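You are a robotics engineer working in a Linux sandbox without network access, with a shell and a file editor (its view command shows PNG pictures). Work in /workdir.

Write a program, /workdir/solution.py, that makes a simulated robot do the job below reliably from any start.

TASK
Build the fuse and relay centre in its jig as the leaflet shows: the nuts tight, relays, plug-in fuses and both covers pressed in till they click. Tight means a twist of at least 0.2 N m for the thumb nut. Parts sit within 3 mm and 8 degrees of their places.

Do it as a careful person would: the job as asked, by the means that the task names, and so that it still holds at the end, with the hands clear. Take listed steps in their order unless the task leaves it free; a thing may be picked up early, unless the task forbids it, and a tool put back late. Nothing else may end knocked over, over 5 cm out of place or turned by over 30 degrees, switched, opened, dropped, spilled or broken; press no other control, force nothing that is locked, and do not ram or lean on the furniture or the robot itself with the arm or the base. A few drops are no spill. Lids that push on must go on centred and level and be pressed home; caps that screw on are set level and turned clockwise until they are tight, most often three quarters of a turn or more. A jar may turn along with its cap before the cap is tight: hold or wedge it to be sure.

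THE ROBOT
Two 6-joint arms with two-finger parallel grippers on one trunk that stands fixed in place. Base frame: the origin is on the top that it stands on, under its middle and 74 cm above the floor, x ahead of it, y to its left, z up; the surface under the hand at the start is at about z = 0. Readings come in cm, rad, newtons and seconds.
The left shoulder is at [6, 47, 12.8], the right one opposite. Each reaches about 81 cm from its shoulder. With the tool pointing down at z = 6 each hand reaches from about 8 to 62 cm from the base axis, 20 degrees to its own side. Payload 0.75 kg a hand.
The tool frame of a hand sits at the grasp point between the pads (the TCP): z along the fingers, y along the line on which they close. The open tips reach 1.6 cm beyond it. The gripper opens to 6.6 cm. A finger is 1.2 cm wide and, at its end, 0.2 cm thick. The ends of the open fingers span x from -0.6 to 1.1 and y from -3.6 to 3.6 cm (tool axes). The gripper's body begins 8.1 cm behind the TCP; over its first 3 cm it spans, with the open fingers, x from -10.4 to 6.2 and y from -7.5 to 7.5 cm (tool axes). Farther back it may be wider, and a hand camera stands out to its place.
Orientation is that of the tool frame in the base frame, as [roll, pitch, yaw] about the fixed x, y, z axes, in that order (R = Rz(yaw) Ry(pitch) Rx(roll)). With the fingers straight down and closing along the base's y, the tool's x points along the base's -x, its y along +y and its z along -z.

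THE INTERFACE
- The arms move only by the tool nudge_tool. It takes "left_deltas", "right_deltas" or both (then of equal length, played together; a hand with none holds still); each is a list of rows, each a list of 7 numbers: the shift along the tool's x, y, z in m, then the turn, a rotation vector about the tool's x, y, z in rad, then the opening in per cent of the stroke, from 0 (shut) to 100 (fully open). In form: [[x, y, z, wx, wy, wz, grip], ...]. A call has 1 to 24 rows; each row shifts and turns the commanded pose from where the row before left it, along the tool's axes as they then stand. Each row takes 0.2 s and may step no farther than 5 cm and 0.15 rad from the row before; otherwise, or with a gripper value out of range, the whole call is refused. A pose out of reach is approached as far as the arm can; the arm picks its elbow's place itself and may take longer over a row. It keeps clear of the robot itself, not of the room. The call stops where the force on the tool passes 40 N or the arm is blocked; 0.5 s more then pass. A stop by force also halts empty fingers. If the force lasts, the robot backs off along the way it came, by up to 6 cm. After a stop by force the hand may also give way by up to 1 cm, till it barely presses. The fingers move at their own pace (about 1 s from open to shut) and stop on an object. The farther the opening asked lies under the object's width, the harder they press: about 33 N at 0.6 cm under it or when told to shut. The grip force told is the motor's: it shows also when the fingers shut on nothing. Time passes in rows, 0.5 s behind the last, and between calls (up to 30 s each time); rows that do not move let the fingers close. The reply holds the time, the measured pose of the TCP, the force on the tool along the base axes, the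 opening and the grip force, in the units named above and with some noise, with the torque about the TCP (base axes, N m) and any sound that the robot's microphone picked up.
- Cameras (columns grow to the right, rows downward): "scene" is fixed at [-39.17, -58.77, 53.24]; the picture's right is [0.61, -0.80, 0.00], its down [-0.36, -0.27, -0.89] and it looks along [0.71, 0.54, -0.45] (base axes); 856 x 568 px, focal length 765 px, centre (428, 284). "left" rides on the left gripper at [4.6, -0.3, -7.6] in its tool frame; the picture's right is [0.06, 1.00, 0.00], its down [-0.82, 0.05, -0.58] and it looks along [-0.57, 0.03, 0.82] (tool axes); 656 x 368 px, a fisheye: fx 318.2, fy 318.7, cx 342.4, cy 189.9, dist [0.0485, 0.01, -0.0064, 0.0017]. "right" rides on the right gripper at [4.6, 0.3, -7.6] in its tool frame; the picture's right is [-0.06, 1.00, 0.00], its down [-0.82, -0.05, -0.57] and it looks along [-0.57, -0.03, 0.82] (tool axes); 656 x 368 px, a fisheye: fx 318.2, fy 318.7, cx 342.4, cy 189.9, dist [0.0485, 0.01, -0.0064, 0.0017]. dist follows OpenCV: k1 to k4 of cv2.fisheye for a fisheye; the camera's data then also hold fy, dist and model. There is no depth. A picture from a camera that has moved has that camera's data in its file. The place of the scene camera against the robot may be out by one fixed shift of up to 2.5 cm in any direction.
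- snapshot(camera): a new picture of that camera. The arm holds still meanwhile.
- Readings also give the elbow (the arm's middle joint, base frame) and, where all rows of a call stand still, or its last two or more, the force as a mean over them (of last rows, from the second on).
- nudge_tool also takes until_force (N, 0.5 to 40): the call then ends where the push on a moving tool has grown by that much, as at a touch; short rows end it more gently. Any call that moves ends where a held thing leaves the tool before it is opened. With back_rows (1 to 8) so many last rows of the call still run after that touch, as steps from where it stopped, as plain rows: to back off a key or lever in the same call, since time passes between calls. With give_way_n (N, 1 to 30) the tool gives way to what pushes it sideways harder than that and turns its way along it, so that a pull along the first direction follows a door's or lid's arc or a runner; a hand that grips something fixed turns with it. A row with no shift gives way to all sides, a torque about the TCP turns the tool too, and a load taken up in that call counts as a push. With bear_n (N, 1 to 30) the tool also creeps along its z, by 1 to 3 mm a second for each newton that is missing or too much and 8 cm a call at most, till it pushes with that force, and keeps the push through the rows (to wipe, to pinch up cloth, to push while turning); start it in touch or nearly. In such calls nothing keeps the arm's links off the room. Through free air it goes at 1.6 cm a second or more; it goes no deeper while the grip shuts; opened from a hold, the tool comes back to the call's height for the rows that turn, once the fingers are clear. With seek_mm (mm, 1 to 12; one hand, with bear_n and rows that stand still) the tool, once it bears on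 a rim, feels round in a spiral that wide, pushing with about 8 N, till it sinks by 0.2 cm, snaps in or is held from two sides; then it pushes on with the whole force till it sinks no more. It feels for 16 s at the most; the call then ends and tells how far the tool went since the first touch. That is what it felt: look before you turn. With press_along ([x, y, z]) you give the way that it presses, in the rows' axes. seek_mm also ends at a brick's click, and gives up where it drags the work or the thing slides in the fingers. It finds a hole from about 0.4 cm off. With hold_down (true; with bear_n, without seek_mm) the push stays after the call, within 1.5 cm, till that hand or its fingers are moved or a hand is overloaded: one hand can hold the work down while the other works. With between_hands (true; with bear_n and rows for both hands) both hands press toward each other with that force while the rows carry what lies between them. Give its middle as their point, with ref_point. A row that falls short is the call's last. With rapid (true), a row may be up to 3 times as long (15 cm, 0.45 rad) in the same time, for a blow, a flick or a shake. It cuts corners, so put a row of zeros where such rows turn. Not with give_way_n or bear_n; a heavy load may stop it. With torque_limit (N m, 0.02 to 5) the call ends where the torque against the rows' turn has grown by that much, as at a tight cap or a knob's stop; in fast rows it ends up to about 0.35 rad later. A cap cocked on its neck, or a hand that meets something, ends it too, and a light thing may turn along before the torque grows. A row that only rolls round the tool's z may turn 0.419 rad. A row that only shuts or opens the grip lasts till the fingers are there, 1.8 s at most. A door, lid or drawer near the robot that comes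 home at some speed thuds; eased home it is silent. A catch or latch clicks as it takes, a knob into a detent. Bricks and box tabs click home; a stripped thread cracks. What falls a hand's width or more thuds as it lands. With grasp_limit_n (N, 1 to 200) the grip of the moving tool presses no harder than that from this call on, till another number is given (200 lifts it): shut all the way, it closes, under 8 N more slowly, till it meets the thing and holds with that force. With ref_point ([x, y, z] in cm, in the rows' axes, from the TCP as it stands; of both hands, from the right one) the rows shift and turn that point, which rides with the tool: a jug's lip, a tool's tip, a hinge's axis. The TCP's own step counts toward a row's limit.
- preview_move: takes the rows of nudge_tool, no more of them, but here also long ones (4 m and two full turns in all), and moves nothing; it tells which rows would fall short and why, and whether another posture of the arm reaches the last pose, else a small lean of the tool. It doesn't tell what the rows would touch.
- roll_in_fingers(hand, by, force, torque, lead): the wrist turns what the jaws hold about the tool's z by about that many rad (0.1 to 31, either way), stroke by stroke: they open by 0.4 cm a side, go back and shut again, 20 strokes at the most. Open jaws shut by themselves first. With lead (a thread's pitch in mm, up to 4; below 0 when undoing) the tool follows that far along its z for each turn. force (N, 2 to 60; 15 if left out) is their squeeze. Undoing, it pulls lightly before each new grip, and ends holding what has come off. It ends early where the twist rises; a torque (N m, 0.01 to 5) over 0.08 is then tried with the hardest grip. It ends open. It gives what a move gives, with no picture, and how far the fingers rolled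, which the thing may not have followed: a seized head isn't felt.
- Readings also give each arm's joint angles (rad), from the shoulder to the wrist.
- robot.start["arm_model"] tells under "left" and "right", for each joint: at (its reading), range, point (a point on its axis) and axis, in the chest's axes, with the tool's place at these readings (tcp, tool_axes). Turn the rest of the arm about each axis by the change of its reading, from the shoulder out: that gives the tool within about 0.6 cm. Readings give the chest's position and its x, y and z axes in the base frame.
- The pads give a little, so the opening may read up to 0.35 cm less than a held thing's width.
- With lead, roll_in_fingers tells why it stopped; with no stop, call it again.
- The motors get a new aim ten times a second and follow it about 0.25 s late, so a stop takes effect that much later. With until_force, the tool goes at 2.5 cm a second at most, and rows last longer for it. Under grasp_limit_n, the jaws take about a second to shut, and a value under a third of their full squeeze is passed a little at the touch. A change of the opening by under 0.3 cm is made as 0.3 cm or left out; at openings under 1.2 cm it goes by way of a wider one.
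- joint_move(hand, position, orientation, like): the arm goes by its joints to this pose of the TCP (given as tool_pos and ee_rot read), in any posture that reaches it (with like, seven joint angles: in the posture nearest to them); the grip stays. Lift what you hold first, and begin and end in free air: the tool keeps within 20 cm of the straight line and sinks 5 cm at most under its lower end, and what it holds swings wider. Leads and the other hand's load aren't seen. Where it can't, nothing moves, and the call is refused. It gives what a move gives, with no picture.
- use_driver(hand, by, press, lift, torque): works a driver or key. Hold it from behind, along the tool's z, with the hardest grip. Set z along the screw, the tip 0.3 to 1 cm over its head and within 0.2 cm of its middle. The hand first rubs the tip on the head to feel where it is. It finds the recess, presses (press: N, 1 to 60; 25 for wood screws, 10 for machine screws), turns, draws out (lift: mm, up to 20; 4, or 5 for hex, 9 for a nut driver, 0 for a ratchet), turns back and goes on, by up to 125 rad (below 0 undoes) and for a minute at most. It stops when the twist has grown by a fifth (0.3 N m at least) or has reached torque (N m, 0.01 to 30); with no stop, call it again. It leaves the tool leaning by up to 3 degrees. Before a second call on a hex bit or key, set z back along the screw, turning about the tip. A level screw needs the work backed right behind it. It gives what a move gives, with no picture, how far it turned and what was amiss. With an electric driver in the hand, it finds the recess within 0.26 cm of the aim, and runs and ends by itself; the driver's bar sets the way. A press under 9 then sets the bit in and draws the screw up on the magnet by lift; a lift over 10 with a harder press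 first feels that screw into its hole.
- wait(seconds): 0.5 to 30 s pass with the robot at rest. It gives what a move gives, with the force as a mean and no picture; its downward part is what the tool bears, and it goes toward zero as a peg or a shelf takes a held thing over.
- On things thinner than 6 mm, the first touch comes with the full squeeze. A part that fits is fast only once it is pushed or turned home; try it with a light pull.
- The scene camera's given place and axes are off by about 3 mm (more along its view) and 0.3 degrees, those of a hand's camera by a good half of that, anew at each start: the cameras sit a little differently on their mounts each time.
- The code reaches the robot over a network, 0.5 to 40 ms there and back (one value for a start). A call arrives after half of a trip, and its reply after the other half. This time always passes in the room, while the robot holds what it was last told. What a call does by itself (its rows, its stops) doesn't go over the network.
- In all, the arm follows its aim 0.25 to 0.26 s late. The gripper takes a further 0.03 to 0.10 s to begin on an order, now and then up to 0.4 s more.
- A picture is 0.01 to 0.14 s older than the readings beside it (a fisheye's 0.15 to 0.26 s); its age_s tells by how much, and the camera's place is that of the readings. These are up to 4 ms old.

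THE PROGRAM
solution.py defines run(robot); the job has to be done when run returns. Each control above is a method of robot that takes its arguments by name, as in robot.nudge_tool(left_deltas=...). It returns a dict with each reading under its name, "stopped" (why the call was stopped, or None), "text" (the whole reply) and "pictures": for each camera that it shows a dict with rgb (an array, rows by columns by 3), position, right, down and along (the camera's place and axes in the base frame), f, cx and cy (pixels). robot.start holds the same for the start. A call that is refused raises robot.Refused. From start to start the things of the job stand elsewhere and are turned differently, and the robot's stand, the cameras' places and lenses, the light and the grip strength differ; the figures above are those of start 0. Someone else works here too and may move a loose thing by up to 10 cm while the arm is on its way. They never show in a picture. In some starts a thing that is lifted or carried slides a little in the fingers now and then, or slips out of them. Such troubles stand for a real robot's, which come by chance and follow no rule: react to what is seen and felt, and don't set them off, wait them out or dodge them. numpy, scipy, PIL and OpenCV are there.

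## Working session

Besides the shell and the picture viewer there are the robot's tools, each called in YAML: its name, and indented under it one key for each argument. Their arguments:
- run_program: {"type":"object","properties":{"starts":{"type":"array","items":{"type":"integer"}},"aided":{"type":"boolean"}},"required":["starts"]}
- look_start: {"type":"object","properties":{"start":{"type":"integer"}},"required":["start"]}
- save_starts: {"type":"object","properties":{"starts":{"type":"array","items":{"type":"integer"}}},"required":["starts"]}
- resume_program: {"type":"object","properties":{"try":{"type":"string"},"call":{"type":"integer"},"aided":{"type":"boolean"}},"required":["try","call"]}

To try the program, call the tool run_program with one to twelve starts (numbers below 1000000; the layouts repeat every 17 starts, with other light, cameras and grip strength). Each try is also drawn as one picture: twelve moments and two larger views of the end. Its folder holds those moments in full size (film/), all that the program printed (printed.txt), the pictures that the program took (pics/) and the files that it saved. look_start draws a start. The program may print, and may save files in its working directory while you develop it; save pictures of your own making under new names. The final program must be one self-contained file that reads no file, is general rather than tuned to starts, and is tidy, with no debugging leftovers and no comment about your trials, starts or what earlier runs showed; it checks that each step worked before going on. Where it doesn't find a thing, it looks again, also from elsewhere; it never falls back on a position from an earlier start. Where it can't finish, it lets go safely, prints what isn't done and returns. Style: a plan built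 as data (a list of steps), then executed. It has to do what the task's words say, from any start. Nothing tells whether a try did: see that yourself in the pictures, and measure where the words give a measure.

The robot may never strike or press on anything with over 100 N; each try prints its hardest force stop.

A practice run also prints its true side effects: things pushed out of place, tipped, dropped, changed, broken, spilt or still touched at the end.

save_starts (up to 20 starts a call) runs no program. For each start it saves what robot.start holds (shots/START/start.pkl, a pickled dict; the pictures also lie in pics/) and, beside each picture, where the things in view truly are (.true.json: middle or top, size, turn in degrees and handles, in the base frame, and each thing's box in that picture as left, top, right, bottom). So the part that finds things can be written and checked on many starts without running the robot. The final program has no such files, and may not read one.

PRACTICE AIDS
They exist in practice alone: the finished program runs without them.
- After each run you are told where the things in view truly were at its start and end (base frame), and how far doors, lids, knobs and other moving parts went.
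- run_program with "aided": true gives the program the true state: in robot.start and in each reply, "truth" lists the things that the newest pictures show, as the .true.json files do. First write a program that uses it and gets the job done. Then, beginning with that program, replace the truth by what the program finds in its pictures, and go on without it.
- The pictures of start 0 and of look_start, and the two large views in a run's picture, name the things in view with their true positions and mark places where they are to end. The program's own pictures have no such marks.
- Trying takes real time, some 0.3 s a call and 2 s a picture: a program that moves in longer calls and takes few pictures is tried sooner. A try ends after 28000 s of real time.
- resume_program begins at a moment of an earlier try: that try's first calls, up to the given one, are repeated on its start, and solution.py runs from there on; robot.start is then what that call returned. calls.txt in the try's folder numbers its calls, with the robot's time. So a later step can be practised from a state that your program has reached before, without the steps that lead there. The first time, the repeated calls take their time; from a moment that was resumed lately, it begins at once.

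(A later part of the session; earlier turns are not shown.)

```bash
cd /workdir; cat src/10_geom.py src/20_view.py
```

```text
import contextlib
import copy
import functools
import math
from collections import Counter, namedtuple

import cv2
import numpy as np
from scipy import ndimage, optimize
from scipy.spatial.transform import Rotation

# Lengths are in cm, angles in rad, poses are 4 x 4 matrices.
DEG = math.pi / 180
UP = np.array([0.0, 0.0, 1.0])


# ---------------------------------------------------------------- geometry

def shift(x=0.0, y=0.0, z=0.0):
    pose = np.eye(4)
    pose[:3, 3] = x, y, z
    return pose


def _about(i, j, angle):
    pose = np.eye(4)
    pose[i, i] = pose[j, j] = math.cos(angle)
    pose[j, i] = math.sin(angle)
    pose[i, j] = -pose[j, i]
    return pose


def rot_x(angle):
    return _about(1, 2, angle)


def rot_y(angle):
    return _about(2, 0, angle)


def rot_z(angle):
    return _about(0, 1, angle)


def make_pose(rotation, position):
    pose = np.eye(4)
    pose[:3, :3] = rotation[:3, :3]
    pose[:3, 3] = position
    return pose


def inv(pose):
    return make_pose(pose[:3, :3].T, -pose[:3, :3].T @ pose[:3, 3])


def apply(pose, points):
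    return np.asarray(points, float) @ pose[:3, :3].T + pose[:3, 3]


def from_twist(twist):
    """The pose that a shift (first three numbers) and a rotation vector (last three) give."""
    return make_pose(cv2.Rodrigues(np.asarray(twist[3:], float))[0], twist[:3])


def to_twist(pose):
    return np.concatenate([pose[:3, 3], Rotation.from_matrix(pose[:3, :3]).as_rotvec()])


def between(a, b, share):
    return a @ from_twist(to_twist(inv(a) @ b) * share)


def raised(pose, height):
    return shift(z=height) @ pose


def unit(vector):
    vector = np.asarray(vector, float)
    return vector / (np.linalg.norm(vector, axis=-1, keepdims=True) + 1e-12)


def norm(vector):
    return float(np.linalg.norm(vector))


def wrap(angle):
    return (angle + math.pi) % (2 * math.pi) - math.pi


def heading(vector):
    return math.atan2(vector[1], vector[0])


def angle_between(a, b):
    return math.acos(float(np.clip(unit(a) @ unit(b), -1, 1)))


def tool_down(position, yaw=0.0, tilt=0.0):
    """Fingers down, the camera looking toward yaw; a positive tilt swings the fingers that way too."""
    return shift(*position) @ rot_z(yaw) @ rot_y(math.pi - tilt)


class Kinematics:
    """A six-joint arm with a spherical wrist, sized from the robot's own arm model."""

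    def __init__(self, model, chest):
        points = np.array(model["point"]) + chest
        self.shoulder = points[1]
        upper = points[3] - points[1]
        self.upper = norm(upper)
        self.bend = math.atan2(norm(upper[:2]), upper[2]) - model["at"][1]
        self.bend = min(self.bend, -math.atan2(norm(upper[:2]), upper[2]) - model["at"][1], key=lambda b: abs(b - 0.2))
        self.fore = norm(points[5] - points[3])
        self.hand = norm(np.array(model["tcp"]) + chest - points[5])
        self.mirror = 1.0 if model["axis"][0][2] > 0 else -1.0
        self.limits = np.delete(np.array(model["range"]), 2, axis=0)

    def from_reading(self, angles):
        return np.delete(np.array(angles, float), 2) * [self.mirror, 1, 1, self.mirror, 1, self.mirror]

    def to_reading(self, q):
        return np.insert(q * [self.mirror, 1, 1, self.mirror, 1, self.mirror], 2, 0.0).tolist()

    def frames(self, q):
        """The frames of the six joints, and last that of the tool."""
        waist = shift(*self.shoulder) @ rot_z(q[0])
        shoulder = waist @ rot_y(q[1])
        elbow = shoulder @ shift(self.upper * math.sin(self.bend), 0, self.upper * math.cos(self.bend)) @ rot_y(q[2])
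        forearm = elbow @ shift(z=self.fore) @ rot_z(q[3])
        wrist = forearm @ rot_y(q[4])
        flange = wrist @ rot_z(q[5])
        return waist, shoulder, elbow, forearm, wrist, flange, flange @ shift(z=self.hand)

    def forward(self, q):
        return self.frames(q)[-1]

    def jacobian(self, q):
        """The tool's shift and turn in the base frame for a turn of each joint."""
        frames = self.frames(q)
        axes = np.array([frame[:3, k] for frame, k in zip(frames, (2, 1, 1, 2, 1, 2))])
        arms = np.array([frames[-1][:3, 3] - frame[:3, 3] for frame in frames[:6]])
        return np.vstack([np.cross(axes, arms).T, axes.T])

    def inverse(self, pose, near=None):
        """The elbow-up joint angles for a pose, or None; the wrist bends down unless near tells otherwise."""
        wrist = pose[:3, 3] - self.hand * pose[:3, 2] - self.shoulder
        reach = norm(wrist)
        cosine = (reach ** 2 - self.upper ** 2 - self.fore ** 2) / (2 * self.upper * self.fore)
        if abs(cosine) > 1:
            return None
        fold = math.acos(cosine)
        waist = heading(wrist)
        lean = math.atan2(math.hypot(*wrist[:2]), wrist[2])
        lean -= math.atan2(self.fore * math.sin(fold), self.upper + self.fore * cosine)
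        rest = (rot_z(waist) @ rot_y(lean + fold))[:3, :3].T @ pose[:3, :3]
        q = np.array([waist, lean - self.bend, fold + self.bend, math.atan2(rest[1, 2], rest[0, 2]),
                      math.acos(np.clip(rest[2, 2], -1, 1)), math.atan2(rest[2, 1], -rest[2, 0])])
        if near is not None:
            if abs(wrap(q[3] - near[3])) > math.pi / 2 and q[4] < 0.5:
                q[3:] = q[3] + math.pi, -q[4], q[5] + math.pi
            q = near + wrap(q - near)
        return q

    def margin(self, q):
        return float(np.min(np.minimum(q - self.limits[:, 0], self.limits[:, 1] - q)))
# ---------------------------------------------------------------- pictures

def without_cast(rgb):
    """A picture without its colour cast, judged by its large, nearly grey parts."""
    pixels = rgb[::4, ::4].reshape(-1, 3).astype(np.float32) + 1
    level = pixels.mean(1)
    greyish = (np.ptp(pixels, axis=1) < 0.35 * level) & (level > 45) & (pixels.max(1) < 245)
    cast = np.median(pixels[greyish] / level[greyish, None], axis=0) if greyish.sum() > 200 else np.ones(3)
    return np.uint8(np.minimum(rgb / np.float32(cast) + 0.5, 255))


class View:
    """One picture with its lens; pose is the camera's place, with x right, y down and z along."""

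    def __init__(self, data):
        self.image = without_cast(np.asarray(data["rgb"]))
        self.grey = np.uint8(self.image.mean(2) + 0.5)
        self.height, self.width = self.grey.shape
        self.focal = np.array([data["f"], data.get("fy", data["f"])], float)
        self.centre = np.array([data["cx"], data["cy"]], float) - 0.5
        self.dist = np.array(data["dist"], float) if data.get("model") == "fisheye" else None
        u, _, vt = np.linalg.svd(np.array([data["right"], data["down"], data["along"]], float).T)
        self.read_pose = make_pose(u @ vt, data["position"])
        self.pose = self.read_pose.copy()
        rows, columns = np.ogrid[:self.height, :self.width]
        self.free = self.in_lens = np.uint8(np.hypot(columns - self.centre[0], rows - self.centre[1]) < 1.12 * self.focal[0])

    def _warp(self, theta):
        t2, k = theta * theta, self.dist
        return theta * (1 + t2 * (k[0] + t2 * (k[1] + t2 * (k[2] + t2 * k[3]))))

    def lens(self, points):
        """Pixels of points given in the camera's frame."""
        flat, depth = points[..., :2], points[..., 2]
        if self.dist is None:
            return flat / np.maximum(depth, 1e-3)[..., None] * self.focal + self.centre
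        radius = np.sqrt(flat[..., 0] ** 2 + flat[..., 1] ** 2) + 1e-9
        return flat * (self._warp(np.arctan2(radius, depth)) / radius)[..., None] * self.focal + self.centre

    def project(self, points):
        return self.lens(apply(inv(self.pose), points))

    def rays(self, pixels):
        flat = (np.asarray(pixels, float) - self.centre) / self.focal
        if self.dist is None:
            return unit(np.concatenate([flat, np.ones_like(flat[..., :1])], -1)) @ self.pose[:3, :3].T
        radius = np.linalg.norm(flat, axis=-1, keepdims=True) + 1e-9
        grid = np.linspace(0, 1.5, 300)
        theta = np.interp(radius, self._warp(grid), grid)
        return np.concatenate([flat / radius * np.sin(theta), np.cos(theta)], -1) @ self.pose[:3, :3].T

    def on_level(self, pixels, height):
        rays = self.rays(pixels)
        return self.pose[:3, 3] + rays * ((height - self.pose[2, 3]) / np.minimum(rays[..., 2:], -1e-3))

    def steepness(self, points):
        """The sine of the angle at which the camera looks down on points."""
        return unit(self.pose[:3, 3] - points)[..., 2]

    def inside(self, pixels, margin=2):
        return ((pixels[..., 0] > margin) & (pixels[..., 0] < self.width - 1 - margin)
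                & (pixels[..., 1] > margin) & (pixels[..., 1] < self.height - 1 - margin))

    def shows(self, pixels):
        columns = np.clip(pixels[..., 0], 0, self.width - 1).astype(int)
        rows = np.clip(pixels[..., 1], 0, self.height - 1).astype(int)
        return self.inside(pixels) & (self.free[rows, columns] > 0)

    def cover(self, solids):
        """A mask of the pixels that these solids fill."""
        mask = np.zeros((self.height, self.width), np.uint8)
        for solid in solids:
            n = solid.sides
            faces = [list(range(n)), list(range(n, 2 * n))] + [[i, (i + 1) % n, n + (i + 1) % n, n + i] for i in range(n)]
            shares = np.linspace(0, 1, 6 if n <= 6 else 2)[:-1, None]
            for face in faces:
                corners = solid.corners[face]
                ring = (corners[:, None] + (np.roll(corners, -1, 0) - corners)[:, None] * shares).reshape(-1, 3)
                cv2.fillPoly(mask, [np.int32(np.clip(self.project(ring), -3000, 3000) * 8)], 1, shift=3)
        return mask

    def unmasked(self):
        other = copy.copy(self)
        other.free = self.in_lens
        return other


def sample(image, pixels):
    """The image's values at these pixels, for an array of pixels of any shape."""
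    flat = pixels.reshape(-1, 2).astype(np.float32)
    count = len(flat)
    flat = np.concatenate([flat, np.zeros((256 - count % 256, 2), np.float32)]).reshape(-1, 256, 2)
    values = cv2.remap(image, flat, None, cv2.INTER_LINEAR, borderMode=cv2.BORDER_REPLICATE)
    return np.float32(values).reshape((-1,) + image.shape[2:])[:count].reshape(pixels.shape[:-1] + image.shape[2:])


def level_grid(x_range, y_range, height, step):
    xs, ys = np.meshgrid(np.arange(*x_range, step), np.arange(*y_range, step), indexing="ij")
    return np.stack([xs, ys, np.full_like(xs, height)], -1)
```

```bash
cd /workdir; cat src/40_things.py src/45_kinds.py
```

```text
# ---------------------------------------------------------------- the hand

def _tapered(low, high, paint="dark", weight=0.0):
    """A solid between two level rectangles, each given as (x range, y range, z)."""
    return Solid(rectangle(*low[:2]), low[2], high[2], paint, weight, rectangle(*high[:2]))


# A finger's cross-sections from its root to its tip: x range, y range outward from the pad, z.
FINGER = [((-2.0, 2.0), (0.62, 2.8), -7.5), ((-2.8, 2.8), (0.62, 2.8), -5.6), ((-2.8, 2.8), (0.62, 2.8), -4.9),
          ((-2.2, 2.2), (0.55, 2.4), -4.2), ((-1.49, 1.56), (0.36, 1.85), -2.3), ((-0.17, 0.82), (-0.01, 0.16), 1.44)]
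HAND_BODY = [block((-3.5, 2.3), 15.0, (-10.5, -8.1)), block((2.3, 6.3), 2.4, (-10.5, -7.6)),
             block((-11.5, -3.5), 5.2, (-14.0, -9.8)), block(7.0, 7.0, (-22.0, -10.5))]


def finger_solids(opening, grow=0.0):
    solids = []
    for side in (1, -1):
        cuts = [((x0 - grow, x1 + grow), (side * (opening / 2 + y0 - grow), side * (opening / 2 + y1 + grow)), z)
                for (x0, x1), (y0, y1), z in FINGER]
        cuts[-1] = (*cuts[-1][:2], cuts[-1][2] + grow)
        solids += [_tapered(a, b, weight=float(b is cuts[-1])) for a, b in zip(cuts, cuts[1:])]
    return solids


FINGER_POINTS = surface_points(finger_solids(0.0)[:len(FINGER) - 1], 0.7)
TIP_CORNERS = np.array([(x, 0.0, FINGER[-1][2]) for x in FINGER[-1][0]])
BODY_POINTS = surface_points(HAND_BODY, 1.8)


def hand_points(opening):
    finger = FINGER_POINTS + (0.0, opening / 2, 0.0)
    return np.vstack([finger, finger * (1, -1, 1), BODY_POINTS])


@functools.lru_cache(100)
def finger_bodies(opening):
    return Bodies(finger_solids(opening))


# The room that each of these points is given: little at the fingertips, more behind them.
HAND_MARGINS = 0.08 + 0.06 * (FINGER[-1][2] - hand_points(0.0)[:, 2])


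# ---------------------------------------------------------------- the fuse box

# The box's frame: origin on the table, x toward the far row, y toward the studs.
DECK, LEDGE = 3.7, 2.75
ROW = 2.6
STUD_COLUMNS = (11.2, 6.1)
WASHER_TOP, STUD_TOP = 4.12, 5.72
POCKET_COLUMNS = (0.24, -3.97, -7.08, -9.68, -12.28)
POCKET_SIZES = ((3.03, 2.83), (2.43, 1.73), (3.14, 1.13), (3.14, 1.13), (3.14, 1.13))


def box_shape():
    solids = [block(10.38, (3.43, 13.74), (LEDGE, DECK)), block(10.38, (-13.74, 2.67), (LEDGE, DECK)),
              block(11.22, 28.44, (0.9, LEDGE), "dark", 0.5), block(15.4, 32.0, (0.0, 0.9), weight=0.0)]
    marks, labels = [], []
    for side in (1, -1):
        for y in STUD_COLUMNS:
            solids += [disc(side * ROW, y, 0.92, (DECK, WASHER_TOP), "bright", 2.0),
                       disc(side * ROW, y, 0.4, (WASHER_TOP, STUD_TOP), "bright")]
        for y, size in zip(POCKET_COLUMNS, POCKET_SIZES):
            marks.append((rectangle(*size) + (side * ROW, y), DECK, "dark", 1))
            labels.append((side * 0.49, y, DECK, 0.31, 0.5))
        labels.append((side * ROW, 8.7, DECK, 0.35, 1.15))
        for end in (1, -1):
            solids += [block((side * 5.83, side * 6.64), (end * 11.5, end * 15.23), (0.9, 2.23), "blue"),
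                       block((side * 3.0, side * 5.83), (end * 14.41, end * 15.23), (0.9, 2.23), "blue")]
    return Shape(solids, marks, labels, 0.4)


BOX = box_shape()


# ---------------------------------------------------------------- what else stands on the table

POLE = Shape([disc(0, 0, 6.0, (0.0, 5.2), weight=0.0), disc(0, 0, 4.8, (5.2, 13.0), weight=0.0), block((-12, 2.5), 5.0, (13.0, 70.0), weight=0.0)])
ARM_BASE = Shape([disc(0, 0, 11.5, (0.0, 1.5), weight=0.0), disc(0, 0, 9.6, (1.5, 17.0), weight=0.0)])


def pocket_tray_shape():
    sizes = [(3.09, 2.88)] * 2 + [(2.5, 1.79)] * 2 + [(3.18, 1.18)] * 6
    marks = [(rectangle(*size) + (5.0 * (i // 3) - 7.5, 5.0 - 5.0 * (i % 3)), 2.36, "dark", 1) for i, size in enumerate(sizes)]
    return Shape([block(21.0, 16.0, (0.0, 2.36), "bright")], marks, step=0.5)


def peg_tray_shape():
    solids = [block(20.9, 18.9, (0.0, 0.75), "bright")]
    solids += [Solid(rectangle(1.55, 2.4) + (x, 5.42), 0.75, 1.5, "bright") for x in (5.65, 0.42)]
    solids += [Solid(rectangle(2.3, 1.1) + (x, y), 0.75, 1.5, "bright") for x in (6.05, 0.0) for y in (-0.83, -6.21)]
    solids += [disc(-7.0, y, 0.32, (0.75, 1.55), "dark") for y in (-6.93, -2.31, 2.31, 6.93)]
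    return Shape(solids, step=0.4)


def leaflet_shape():
    board = Solid(rectangle((-9.4, -9.1), 42.15), 0.17, 26.2, "bright", top_outline=rectangle((5.1, 5.4), 42.15))
    return Shape([block(18.5, 42.15, (0.0, 0.17), "bright"), board], step=0.7)


POCKET_TRAY, PEG_TRAY, LEAFLET = pocket_tray_shape(), peg_tray_shape(), leaflet_shape()
# Until the leaflet has been found, the hands keep out of all the room in which it may stand.
FAR_SIDE = Shape([Solid(rectangle((46, 72), 58), 0, 30, weight=0.0, top_outline=rectangle((61, 72), 58))])
# ---------------------------------------------------------------- the loose parts

TIP = np.array([0.32, 0.0, 1.5])
UPRIGHT, ON_FACE, ON_EDGE, UPSIDE_DOWN = np.eye(4), rot_y(math.pi / 2), rot_x(math.pi / 2), rot_x(math.pi)
QUARTER_TURNS = [rest @ rot_z(yaw) for yaw in (0.0, math.pi / 2)
                 for rest in (UPRIGHT, UPSIDE_DOWN, ON_FACE, ON_FACE.T, ON_EDGE, ON_EDGE.T)]


class Grip:
    """A way to hold a part: the tool's pose in the part's frame. Only a final grip can fit the part."""

    def __init__(self, pose, width, cost, final):
        self.pose, self.width, self.cost, self.final = pose, width, cost, final


class Kind:
    """A kind of part. Its frame is in its middle, with z up once it is fitted.

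    core is the middle of what the fingers take. rests are the ways it lies, the likeliest first.
    turns are the turns about z that leave it looking the same.
    """

    def __init__(self, name, paint, shape, core, rests, grips, turns=2):
        self.name, self.paint, self.shape, self.rests, self.grips = name, paint, shape, rests, grips
        self.core, self.on_box = np.array([0.0, 0.0, core]), shape.against_dark()
        self.turns = [rot_z(2 * math.pi * i / turns) for i in range(turns)]
        self.faint_score, self.clear_score = (0.2, 0.3) if not shape.opaque else (0.17, 0.42) if paint == "plain" else (0.3, 0.52)
        self.points = surface_points(shape.solids, max(0.3, shape.radius / 9))

    def lying(self, rest, x, y, yaw, level=0.0):
        return shift(x, y, level - apply(rest, self.shape.corners)[:, 2].min()) @ rot_z(yaw) @ rest


def grips_around(core, sides, final_tilts, depths=(0.55, 0.4, 0.25, 0.15, 0.05, -0.05, -0.15)):
    """Grips from all round, for each (yaw, width, cost) of a pair of faces, with the tips so deep past the core."""
    return [Grip(tool_down((0, 0, core), yaw, tilt * DEG) @ shift(*(depth * UP - TIP)), width, cost + 1.5 * (depths[0] - depth),
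                 tilt in final_tilts)
            for yaw, width, cost in sides for tilt in sorted({*range(-180, 180, 15), *final_tilts}) for depth in depths]


def plug_kind(name, paint, size, body, pins, labels=()):
    top = size[2] / 2
    solids = [block(*size[:2], (top - body, top), paint)] + [Solid(pin, 0.05 - top, top - body, weight=1.3) for pin in pins]
    sides = [(0.0, size[1], 0.0), (math.pi / 2, size[0], 0.8)]
    rests = [ON_FACE, ON_EDGE, UPRIGHT, UPSIDE_DOWN]
    core = top - body / 2
    return Kind(name, paint, Shape(solids, (), labels, 0.2), core, rests, grips_around(core + 0.15, sides, (0, -15, -30, -38, -45)))


def four_pins(x, y):
    return [circle(i * x, j * y, 0.14, 10) for i in (1, -1) for j in (1, -1)]


def fuse_kind(amps, paint):
    return plug_kind(f"{amps} A fuse", paint, (0.83, 2.9, 3.4), 2.17, [rectangle(0.08, 0.8) + (0, y) for y in (0.82, -0.82)])


def strip_kind(amps, paint):
    solids, marks = [block(2.64, 1.65, 1.22, paint)], []
    arc = [(2.55 + 0.9 * math.cos(a), 0.9 * math.sin(a)) for a in np.linspace(-2.25, 2.25, 15)]
    for end in (1, -1):
        solids += [disc(end * 2.55, 0, 0.9, (-0.32, -0.18), weight=0.0), block((end * 1.31, end * 2.55), 1.4, (-0.32, -0.18), weight=0.0)]
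        for outline in (end * np.array([(1.25, -0.7)] + arc + [(1.25, 0.7)]), circle(end * 2.55, 0, 0.44)):
            marks += [(outline, -0.18, "plain", 1), (outline, -0.32, "plain", -1)]
    grips = grips_around(0.15, [(0.0, 1.62, 0.0)], (0, -15, -30)) + grips_around(0.25, [(math.pi / 2, 2.62, 1.0)], ())
    return Kind(f"{amps} A strip fuse", paint, Shape(solids, marks, step=0.2), 0.0, [UPRIGHT, ON_EDGE, UPSIDE_DOWN], grips)


def busbar_kind():
    solids, marks = [block(1.58, 1.78, (0.36, 0.57), "copper")], []
    for end in (1, -1):
        solids += [disc(0, end * 2.6, 1.0, (-0.7, -0.49), "copper"), block(1.58, (end * 0.89, end * 2.6), (-0.7, -0.49), "copper"),
                   block(1.58, (end * 0.68, end * 0.89), (-0.7, 0.36), "copper")]
        marks += [(circle(0, end * 2.6, 0.45), -0.49, "plain", 1), (circle(0, end * 2.6, 0.45), -0.7, "plain", -1)]
    grips = grips_around(0.3, [(0.0, 1.78, 0.0)], (0, -15, -30))
    return Kind("busbar", "copper", Shape(solids, marks, step=0.2), 0.0, [UPRIGHT, ON_FACE, UPSIDE_DOWN], grips)


def nut_kind():
    solids = [disc(0, 0, 1.3, (-0.1, 1.05), "red"), disc(0, 0, 0.76, (-1.02, -0.1), weight=0.7)]
    marks = [(circle(0, 0, 0.42), 1.05, "dark", 1), (circle(0, 0, 0.42), -1.02, "dark", -1)]
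    grips = grips_around(0.48, [(0.0, 2.6, 0.0)], (), (0.45, 0.25)) + [Grip(tool_down((0, 0, 0.1 + TIP[2])), 2.6, 0.0, True)]
    rests = [UPRIGHT, ON_FACE, rot_y(61 * DEG), UPSIDE_DOWN]
    return Kind("thumb nut", "red", Shape(solids, marks, step=0.2), 0.48, rests, grips, turns=24)


def cover_kind(name, paint, length, height):
    solids = [block(11.05, length, (-height / 2, height / 2), "tint"), block(1.5, 4.9, (height / 2, height / 2 + 1.75), paint, 1.5)]
    grips = [grip for grip in grips_around(height / 2 + 0.9, [(math.pi / 2, 1.6, 0.0)], (0, -15, 15), (0.5, 0.25)) if grip.final]
    return Kind(name, paint, Shape(solids), height / 2 + 0.9, [UPRIGHT], grips)


BUSBAR, NUT = busbar_kind(), nut_kind()
STRIP_150, STRIP_100 = strip_kind(150, "purple"), strip_kind(100, "bright")
POWER_RELAY = plug_kind("power relay", "dark", (2.58, 2.78, 3.6), 2.52, four_pins(0.5, 0.85), [(0.0, 0.0, 1.8, 0.24, 0.62)])
MICRO_RELAY = plug_kind("micro relay", "plain", (1.48, 2.2, 3.5), 2.43, four_pins(0.3, 0.68), [(0.0, 0.0, 1.75, 0.18, 0.5)])
FUSE_20, FUSE_30, FUSE_40, FUSE_60 = fuse_kind(20, "yellow"), fuse_kind(30, "green"), fuse_kind(40, "orange"), fuse_kind(60, "blue")
STUD_COVER, SOCKET_COVER = cover_kind("stud cover", "red", 11.05, 4.4), cover_kind("socket cover", "dark", 17.05, 3.45)
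COVERS = (STUD_COVER, SOCKET_COVER)


class Part(Thing):
    """One loose or fitted part, where it was last seen; it is known while a close look at it still holds."""

    def __init__(self, kind, pose, score=0.0):
        super().__init__(kind.shape, pose)
        self.kind, self.score = kind, score
        self.known = self.handled = self.fitted = self.clicked = False
        self.troubles, self.lost_at = 0, None

    @property
    def core(self):
        return apply(self.pose, self.kind.core)
```

```bash
cd /workdir; cat src/50_arm.py src/70_bench.py src/72_startup.py
```

```text
# ---------------------------------------------------------------- moving an arm

FULL_OPENING = 6.6
# How much torque a joint gives for each radian that it is kept from its aim, in N cm.
JOINT_STIFFNESS = 34000.0
# Turning a joint back through its slack costs more accuracy than it gains, unless it is off by more than this.
LEAST_REVERSAL = np.array([1.0, 2.5, 2.0, 2.0, 2.0, 3.0]) / 1000
# The robot keeps each hand out of a dome round its arm's base: its radius, and the height from which it narrows.
KEEP_OUT, DOME_FOOT = 12.8, 4.4


class Trouble(Exception):
    """A step did not work; the bench is looked over and the step is tried again."""


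class Stopped(Trouble):
    """The robot ended a move early."""


class Arm:
    """One arm with its camera.

    The joints sag and stick, so each is aimed past its goal by its slack, and they read wrong by
    offsets that calibrate() finds. All poses that go in or come out are true ones.
    """

    def __init__(self, robot, hand):
        self.robot, self.hand = robot, hand
        self.side = 1 if hand == "left" else -1
        self.read_kin = Kinematics(robot.start["arm_model"][hand], np.array(robot.start["chest position"]))
        self.kin = copy.copy(self.read_kin)
        self.offsets = np.zeros(6)
        self.sounds, self.keep_out = [], KEEP_OUT
        self.read(robot.start)
        self.read_mount = inv(self.kin.forward(self.q)) @ View(robot.start["pictures"][hand]).read_pose
        self.mount = self.finger_mount = self.read_mount
        self.grip = FULL_OPENING
        self.lose_aim()
        self.held = self.hold = self.in_hand = self.as_taken = None

    def read(self, reply):
        """Takes over a reply; the joint readings are coarse, so they are made to agree with the tool's position."""
        rough = self.kin.from_reading(reply[self.hand + "_joint angles"])
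        gap = reply[self.hand + "_tool_pos"] - self.read_kin.forward(rough)[:3, 3]
        self.q = rough + np.linalg.lstsq(self.read_kin.jacobian(rough)[:3], gap, rcond=0.03)[0]
        self.opening = reply[self.hand + "_grip_width"]
        self.force = np.array(reply[self.hand + "_ft_force"])
        self.torque = np.array(reply[self.hand + "_ft_torque"])
        self.sounds += [line for line in reply.get("text", "").splitlines() if line.startswith("heard")]
        self.reply = reply

    @property
    def joints(self):
        return self.q + self.offsets

    @property
    def tool(self):
        return self.kin.forward(self.joints)

    @property
    def heard_click(self):
        return any("snap" in sound or "click" in sound for sound in self.sounds)

    def reach(self, pose):
        """Joint angles for a pose, or None unless the arm has room to move there."""
        q = self.kin.inverse(pose)
        if q is not None and self.kin.margin(q) > 0.15 and q[2] > 0.55 and 0.35 < q[4] < 2.05:
            return q
        return None

    def off_base(self, q, opening):
        """How far the hand is outside the dome round the base."""
        if q[2] < 1.9:
            return math.inf
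        x, y, z = (apply(self.kin.forward(q - self.offsets), hand_points(opening)) - (*self.kin.shoulder[:2], DOME_FOOT)).T
        return float(np.sqrt(x * x + y * y + np.maximum(z, 0.0) ** 2).min()) - self.keep_out

    @staticmethod
    def effort(q):
        """How awkward a posture is: the arm stretched, the wrist straight or folded, the forearm rolled."""
        return 3 * max(0.0, 0.9 - q[2]) + max(0.0, 0.7 - q[4]) + 2 * max(0.0, q[4] - 1.85) + 0.15 * abs(q[3]) + 0.05 * abs(q[5])

    def slack(self, q):
        """How far each joint sags from its aim, and how far to either side of that it sticks."""
        frames = self.kin.frames(q)
        reach = math.hypot(*(frames[4][:2, 3] - self.kin.shoulder[:2]))
        sag = np.array([0.0, 0.65 * reach - 6.0, 5.0, 0.0, 0.0, 0.0])
        stick = np.array([2.0, 0.22 * reach + 8.5, 9.0, 4.5, 6.5, 4.0])
        return sag / 1000 + self.bias, stick / 1000

    def nudge(self, steps, **options):
        """Plays steps of the tool, each a shift and a turn in its own axes."""
        percent = float(np.clip(self.grip / FULL_OPENING * 100, 0, 100))
        rows = [[*(np.array(step[:3]) / 100).tolist(), *map(float, step[3:]), percent] for step in steps]
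        for first in range(0, len(rows), 24):
            self.read(self.robot.nudge_tool(**{self.hand + "_deltas": rows[first:first + 24]}, **options))
            if self.reply["stopped"] or "out of reach" in self.reply["text"]:
                if "robot's body" in self.reply["text"] and self.off_base(self.joints, self.opening) < 1.5:
                    self.keep_out += 0.4
                self.lose_aim()
                raise Stopped(self.reply["stopped"] or "the arm fell short")

    def drive(self, aims, rests=0, **options):
        """Takes the motors' aims through a list of joint angles."""
        steps, pending = [], list(aims)[::-1]
        while pending:
            step = to_twist(inv(self.kin.forward(self.aim)) @ self.kin.forward(pending[-1]))
            count = math.ceil(max(norm(step[:3]) / 4.5, norm(step[3:]) / 0.145))
            if count > 1:
                pending += list(np.linspace(pending[-1], self.aim, count + 1)[1:-1])
            else:
                steps.append(step)
                self.aim = pending.pop()
        self.nudge(steps + [np.zeros(6)] * rests, **options)

    def follow(self, path, free=True, **options):
        """Takes the joints through a list of angles. In free air, what they end off by is learnt for the next move."""
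        start = here = self.joints
        aims, driven = [self.aim], np.zeros(6, bool)
        for goal in path:
            moving = np.abs(goal - here) > np.where((goal - here) * self.sides < 0, LEAST_REVERSAL, 6e-4)
            self.sides, driven = np.where(moving, np.sign(goal - here), self.sides), driven | moving
            sag, stick = self.slack(goal - self.offsets)
            aims.append(np.where(driven, goal - self.offsets - sag + self.sides * stick, aims[-1]))
            here = np.where(moving, goal, here)
        self.drive(aims[1:], **options)
        if free:
            moved = (self.joints - start) * np.sign(here - start) > 0.003
            self.bias += np.where(moved, 0.7, 0.4 * driven) * np.clip(self.joints - path[-1], -0.02, 0.02)

    def lose_aim(self):
        """Guesses the aim after a call in which the robot chose it."""
        self.bias, self.sides = np.zeros(6), np.zeros(6)
        self.aim, self.aim_known = self.q - self.slack(self.q)[0], False

    def aim_anew(self):
        """Gives the arm a known aim again, where it stands."""
        self.lose_aim()
        pose = self.read_kin.forward(self.aim)
        self.read(self.robot.joint_move(hand=self.hand, position=pose[:3, 3].tolist(), like=self.kin.to_reading(self.aim),
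                                        orientation=Rotation.from_matrix(pose[:3, :3]).as_euler("xyz").tolist()))
        self.aim_known = True

    def move(self, goal, step=3.0, **options):
        """Moves the tool straight to a pose."""
        path, origin = [self.joints], self.tool
        gap = to_twist(inv(origin) @ goal)
        count = int(max(norm(gap[:3]) / step, norm(gap[3:]) / 0.12)) + 1
        for share in np.arange(1, count + 1) / count:
            q = self.kin.inverse(origin @ from_twist(gap * share), path[-1])
            if q is None or self.kin.margin(q) < 0.02 or np.abs(q - path[-1]).max() > 0.6:
                raise Trouble("the arm cannot go straight there")
            path.append(q)
        self.follow(path[1:], **options)

    def lower(self, goal, heights, free=True):
        """Comes down toward a pose step by step, so that each joint keeps to one side of its slack."""
        for height in heights:
            self.move(raised(goal, height), 1.5, free=free)
            if free and self.miss(goal)[2] < -height - 0.5:
                self.bias = np.zeros(6)
                raise Trouble("something is in the way")

    def rise(self, height):
        """Goes straight up or down, or by the shoulder alone where the arm is too far stretched for that."""
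        if not self.aim_known:
            self.aim_anew()
        q = self.kin.inverse(raised(self.tool, height), self.joints)
        if q is None or q[2] < 0.4 or self.kin.margin(q) < 0.03 or abs(q[4]) < 0.2:
            self.follow([self.joints + (0, height / self.kin.jacobian(self.joints)[2, 1], 0, 0, 0, 0)], free=False)
        else:
            self.move(raised(self.tool, height), 1.5, free=False)

    def hang(self, position):
        """Aims the joints at the middle of their slack for this place of the tool, so that it goes along with a thing."""
        q = self.kin.inverse(make_pose(self.tool, position), self.joints) - self.offsets
        self.drive([np.append((q - self.slack(q)[0])[:5], self.aim[5])])

    def roll(self, angle, **options):
        count = int(abs(angle) / 0.4) + 1
        self.aim = self.aim + (0, 0, 0, 0, 0, angle)
        self.nudge([(0, 0, 0, 0, 0, angle / count)] * count, **options)

    def bear_down(self, touching, force):
        """Pushes down with about this force, by aiming the shoulder and the elbow on from where they were at the touch."""
        levers = -self.kin.jacobian(self.joints)[2] * (0, 1, 0.6, 0, 0, 0)
        self.drive([touching + levers * force / JOINT_STIFFNESS], rests=1)

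    def feel_for_hole(self, force, radius):
        down = (self.tool[:3, :3].T @ -UP).tolist()
        with contextlib.suppress(Stopped):
            self.nudge([np.zeros(6)] * 12, bear_n=force, seek_mm=10 * radius, press_along=down)
        self.aim_anew()

    def swing(self, start, goal):
        """Joint angles along the way on which all joints turn evenly."""
        coarse = [self.kin.forward(q) for q in np.linspace(start, goal, 9)]
        gaps = [to_twist(inv(a) @ b) for a, b in zip(coarse, coarse[1:])]
        count = int(8 * max(max(norm(gap[:3]) / 4.0, norm(gap[3:]) / 0.135) for gap in gaps)) + 1
        return list(np.linspace(start, goal, count + 1)[1:])

    def miss(self, goal, point=TIP):
        """How far a point of the tool still has to go."""
        return apply(goal, point) - apply(self.tool, point)

        self.grip = opening
        self.nudge([np.zeros(6)])

    def look(self):
        self.read(self.robot.wait(seconds=0.5))
        view = View(self.robot.snapshot(camera=self.hand)["pictures"][self.hand])
        view.q, view.opening = self.q, self.opening
        self.place(view)
        return view

    def place(self, view):
        """Gives a view its true pose and blanks out the fingers."""
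        view.tool = self.kin.forward(view.q + self.offsets)
        view.pose = view.tool @ self.mount
        seen_tool = view.pose @ inv(self.finger_mount)
        fingers = [solid.moved(seen_tool) for solid in finger_solids(view.opening, 0.1)]
        view.free = view.in_lens & (1 - view.cover(fingers))


def viewpoint(point, distance, yaw, tilt):
    """The tool's pose that has a point in the camera's clear view, beyond the fingertips."""
    pose = tool_down((0, 0, 0), yaw, tilt)
    pose[:3, 3] = np.asarray(point) - apply(pose, np.array([4.6, 0.0, -7.6]) + distance * unit([-0.36, 0.0, 0.93]))
    return pose
# ---------------------------------------------------------------- the bench and the ways over it

class Bench:
    """What stands on the table, and how an arm gets about among it."""

    def __init__(self, robot):
        self.robot = robot
        self.arms = {hand: Arm(robot, hand) for hand in ("left", "right")}
        self.box = None
        self.parts, self.false_spots, self.setbacks = [], [], []
        self.fixtures = [Thing(POLE, np.eye(4))]
        self.fixtures += [Thing(ARM_BASE, shift(*arm.kin.shoulder[:2])) for arm in self.arms.values()]
        self.unknown = [Thing(FAR_SIDE, np.eye(4))]

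    def things(self, *but):
        but += tuple(arm.held for arm in self.arms.values())
        return [thing for thing in [self.box, *self.fixtures, *self.unknown, *self.parts] if thing and thing not in but]

    def hiders(self, point, *but):
        """What may stand between a camera and this point."""
        return [thing.bodies for thing in self.things(*but) if thing.shape.opaque and thing.near(point, 8 + thing.shape.high[2])]

    def loose(self, kind):
        return [part for part in self.parts if part.kind is kind and not part.fitted]

    def setbacks_at(self, tool):
        """How often taking or laying down has failed with the hand about like this."""
        return sum(norm(tool[:3, 3] - other[:3, 3]) < 1.2 and np.trace(tool[:3, :3].T @ other[:3, :3]) > 2.85 for other in self.setbacks)

    @contextlib.contextmanager
    def trying(self, tool):
        self.setbacks.append(tool)
        yield
        self.setbacks.pop()

    def room(self, arm, q, opening, things, loaded=False):
        """How much room the hand and the forearm have to spare: among things, and over the table."""
        frames = arm.kin.frames(q)
        points, margins = hand_points(opening), HAND_MARGINS
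        if loaded:
            load = apply(arm.in_hand, arm.held.kind.points)
            points, margins = np.vstack([points, load]), np.concatenate([margins, np.full(len(load), 0.15)])
        points = np.vstack([apply(frames[-1], points), np.linspace(frames[2][:3, 3], frames[4][:3, 3], 9)])
        margins = np.concatenate([margins, np.full(9, 4.5)])
        return min(clearance(things, points, margins), arm.off_base(q, opening)), float(np.min(points[:, 2] - margins))

    def way(self, arm, goal):
        """The lowest way to these joint angles that keeps clear of everything, or else the roomiest."""
        things, start = self.things(), arm.joints
        opening = arm.opening if arm.held else max(arm.opening, arm.grip)

        def room(q):
            return min(self.room(arm, q, opening, things, bool(arm.held)))

        def lifted(q, angle):
            return q - (0.0, min(angle, max(0.0, q[1] + 1.0)), 0.0, 0.0, 0.0, 0.0)

        def unfolded(q, angle):
            return q - (0.0, 0.3 * angle, angle, 0.0, -min(angle, max(0.0, 1.9 - q[4])), 0.0)

        def tucked(q):
            return np.array([q[0], -0.3, 1.6, q[3], q[4], q[5]])

        ways = [[start, goal]]
        for angle in (0.07, 0.15, 0.25, 0.4, 0.6):
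            ends = [[lifted(q, angle), *([unfolded(q, 1.5 * angle)] if q[2] > 2.0 else [])] for q in (start, goal)]
            ways += [[start, a, b, goal] for a in ends[0] for b in ends[1]]
        ways += [[start, by(start, 0.2), tucked(start), tucked(goal), by(goal, 0.2), goal] for by in (lifted, unfolded)]
        first, last = room(start), room(goal)
        least, best = 2.4, None
        for stops in ways:
            path = [q for a, b in zip(stops, stops[1:]) for q in arm.swing(a, b)]
            probes = [q for a, b in zip([start] + path, path) for q in ((a + b) / 2, b)]
            tips = np.array([arm.kin.forward(q)[:3, 3] for q in [start] + probes])
            gone = np.cumsum(np.linalg.norm(np.diff(tips, axis=0), axis=1) + 0.2)
            wanted = np.minimum(np.minimum(first + 0.15 * gone, last + 0.15 * (gone[-1] - gone)) - 0.4, 2.5)
            short = 0.0
            for q, want in zip(probes, wanted):
                spare = room(q)
                short = max(short, want - spare, 9.0 * (spare < min(first, last, 0.0) - 0.3))
                if short > least - 0.2:
                    break
            else:
                least, best = short, path
            if least < 0.2:
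                break
        if best is None:
            raise Trouble("no free way")
        return best

    def travel(self, arm, pose):
        goal = arm.kin.inverse(pose)
        if goal is None:
            raise Trouble("out of reach")
        for other in self.arms.values():
            if other is not arm and other.tool[1, 3] * other.side < 45 and pose[1, 3] * arm.side < 45:
                self.park(other)
        if not arm.aim_known:
            arm.aim_anew()
        if not arm.held and arm.grip < arm.opening - 0.5 and arm.off_base(goal, arm.opening) < 3:
            arm.set_grip(arm.grip)
        arm.follow(self.way(arm, goal))

    def park(self, arm):
        self.travel(arm, tool_down((28.0, 52.0 * arm.side, 24.0)))
# ---------------------------------------------------------------- getting ready

# Places to look from, for the left arm: the point, its distance, and the tool's yaw and tilt in degrees.
BOX_VIEWS = [((31, 2, 3), 33, 20, -5), ((31, 6, 3), 22, 60, -22), ((31, 10, 3), 21, 0, -22), ((31, 6, 3), 21, -10, 15),
             ((31, 6, 3), 21, -80, 10), ((31, 6, 3), 21, -150, -40), ((31, 6, 3), 22, 130, -40)]

TABLE_VIEWS = [((8, 20, 0), 36, 120, -35), ((32, 38, 0), 36, 120, -35), ((62, 38, 0), 36, 120, -35),
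               ((62, 44, 0), 36, 150, -35), ((50, 50, 0), 36, -90, -21), ((44, 26, 0), 36, -90, -21),
               ((32, 26, 0), 36, -120, -21), ((26, 44, 0), 36, -120, -35), ((14, 8, 0), 36, -150, -35)]


def unfold(bench):
    """Draws both hands back from the leaflet and parks them."""
    for arm in bench.arms.values():
        arm.aim_anew()
        arm.move(make_pose(arm.tool, (26.0, arm.tool[1, 3] + 3 * arm.side, 26.0)))
        bench.park(arm)


def look_round(bench, arm, places):
    views = []
    for (x, y, z), distance, yaw, tilt in places:
        point = np.array([x, y * arm.side, z])
        pose = viewpoint(point, distance, heading(point - arm.kin.shoulder) + arm.side * yaw * DEG, tilt * DEG)
        if arm.reach(pose) is not None:
            bench.travel(arm, pose)
            views.append(arm.look())
    return views


def calibrate_arms(bench):
    """Looks at the box from all round with each hand; gives the pictures."""
    sightings, views, box = [], {}, None
    for arm in bench.arms.values():
        views[arm] = look_round(bench, arm, BOX_VIEWS)
        find_fingers(arm, views[arm])
        for view in views[arm]:
            arm.place(view)
            fit = search_box(view)
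            if fit.score > 0.55 and fit.seen > 150:
                sightings.append((arm, view.q, inv(view.pose) @ fit.pose))
                box = fit.pose
        if sum(sighting[0] is arm for sighting in sightings) < 3:
            raise Trouble("the box was not found")
    box, _ = calibrate(sightings, box)
    bench.box = Thing(BOX, box)
    for arm in views:
        for view in views[arm]:
            arm.place(view)
    return sum(views.values(), [])
```

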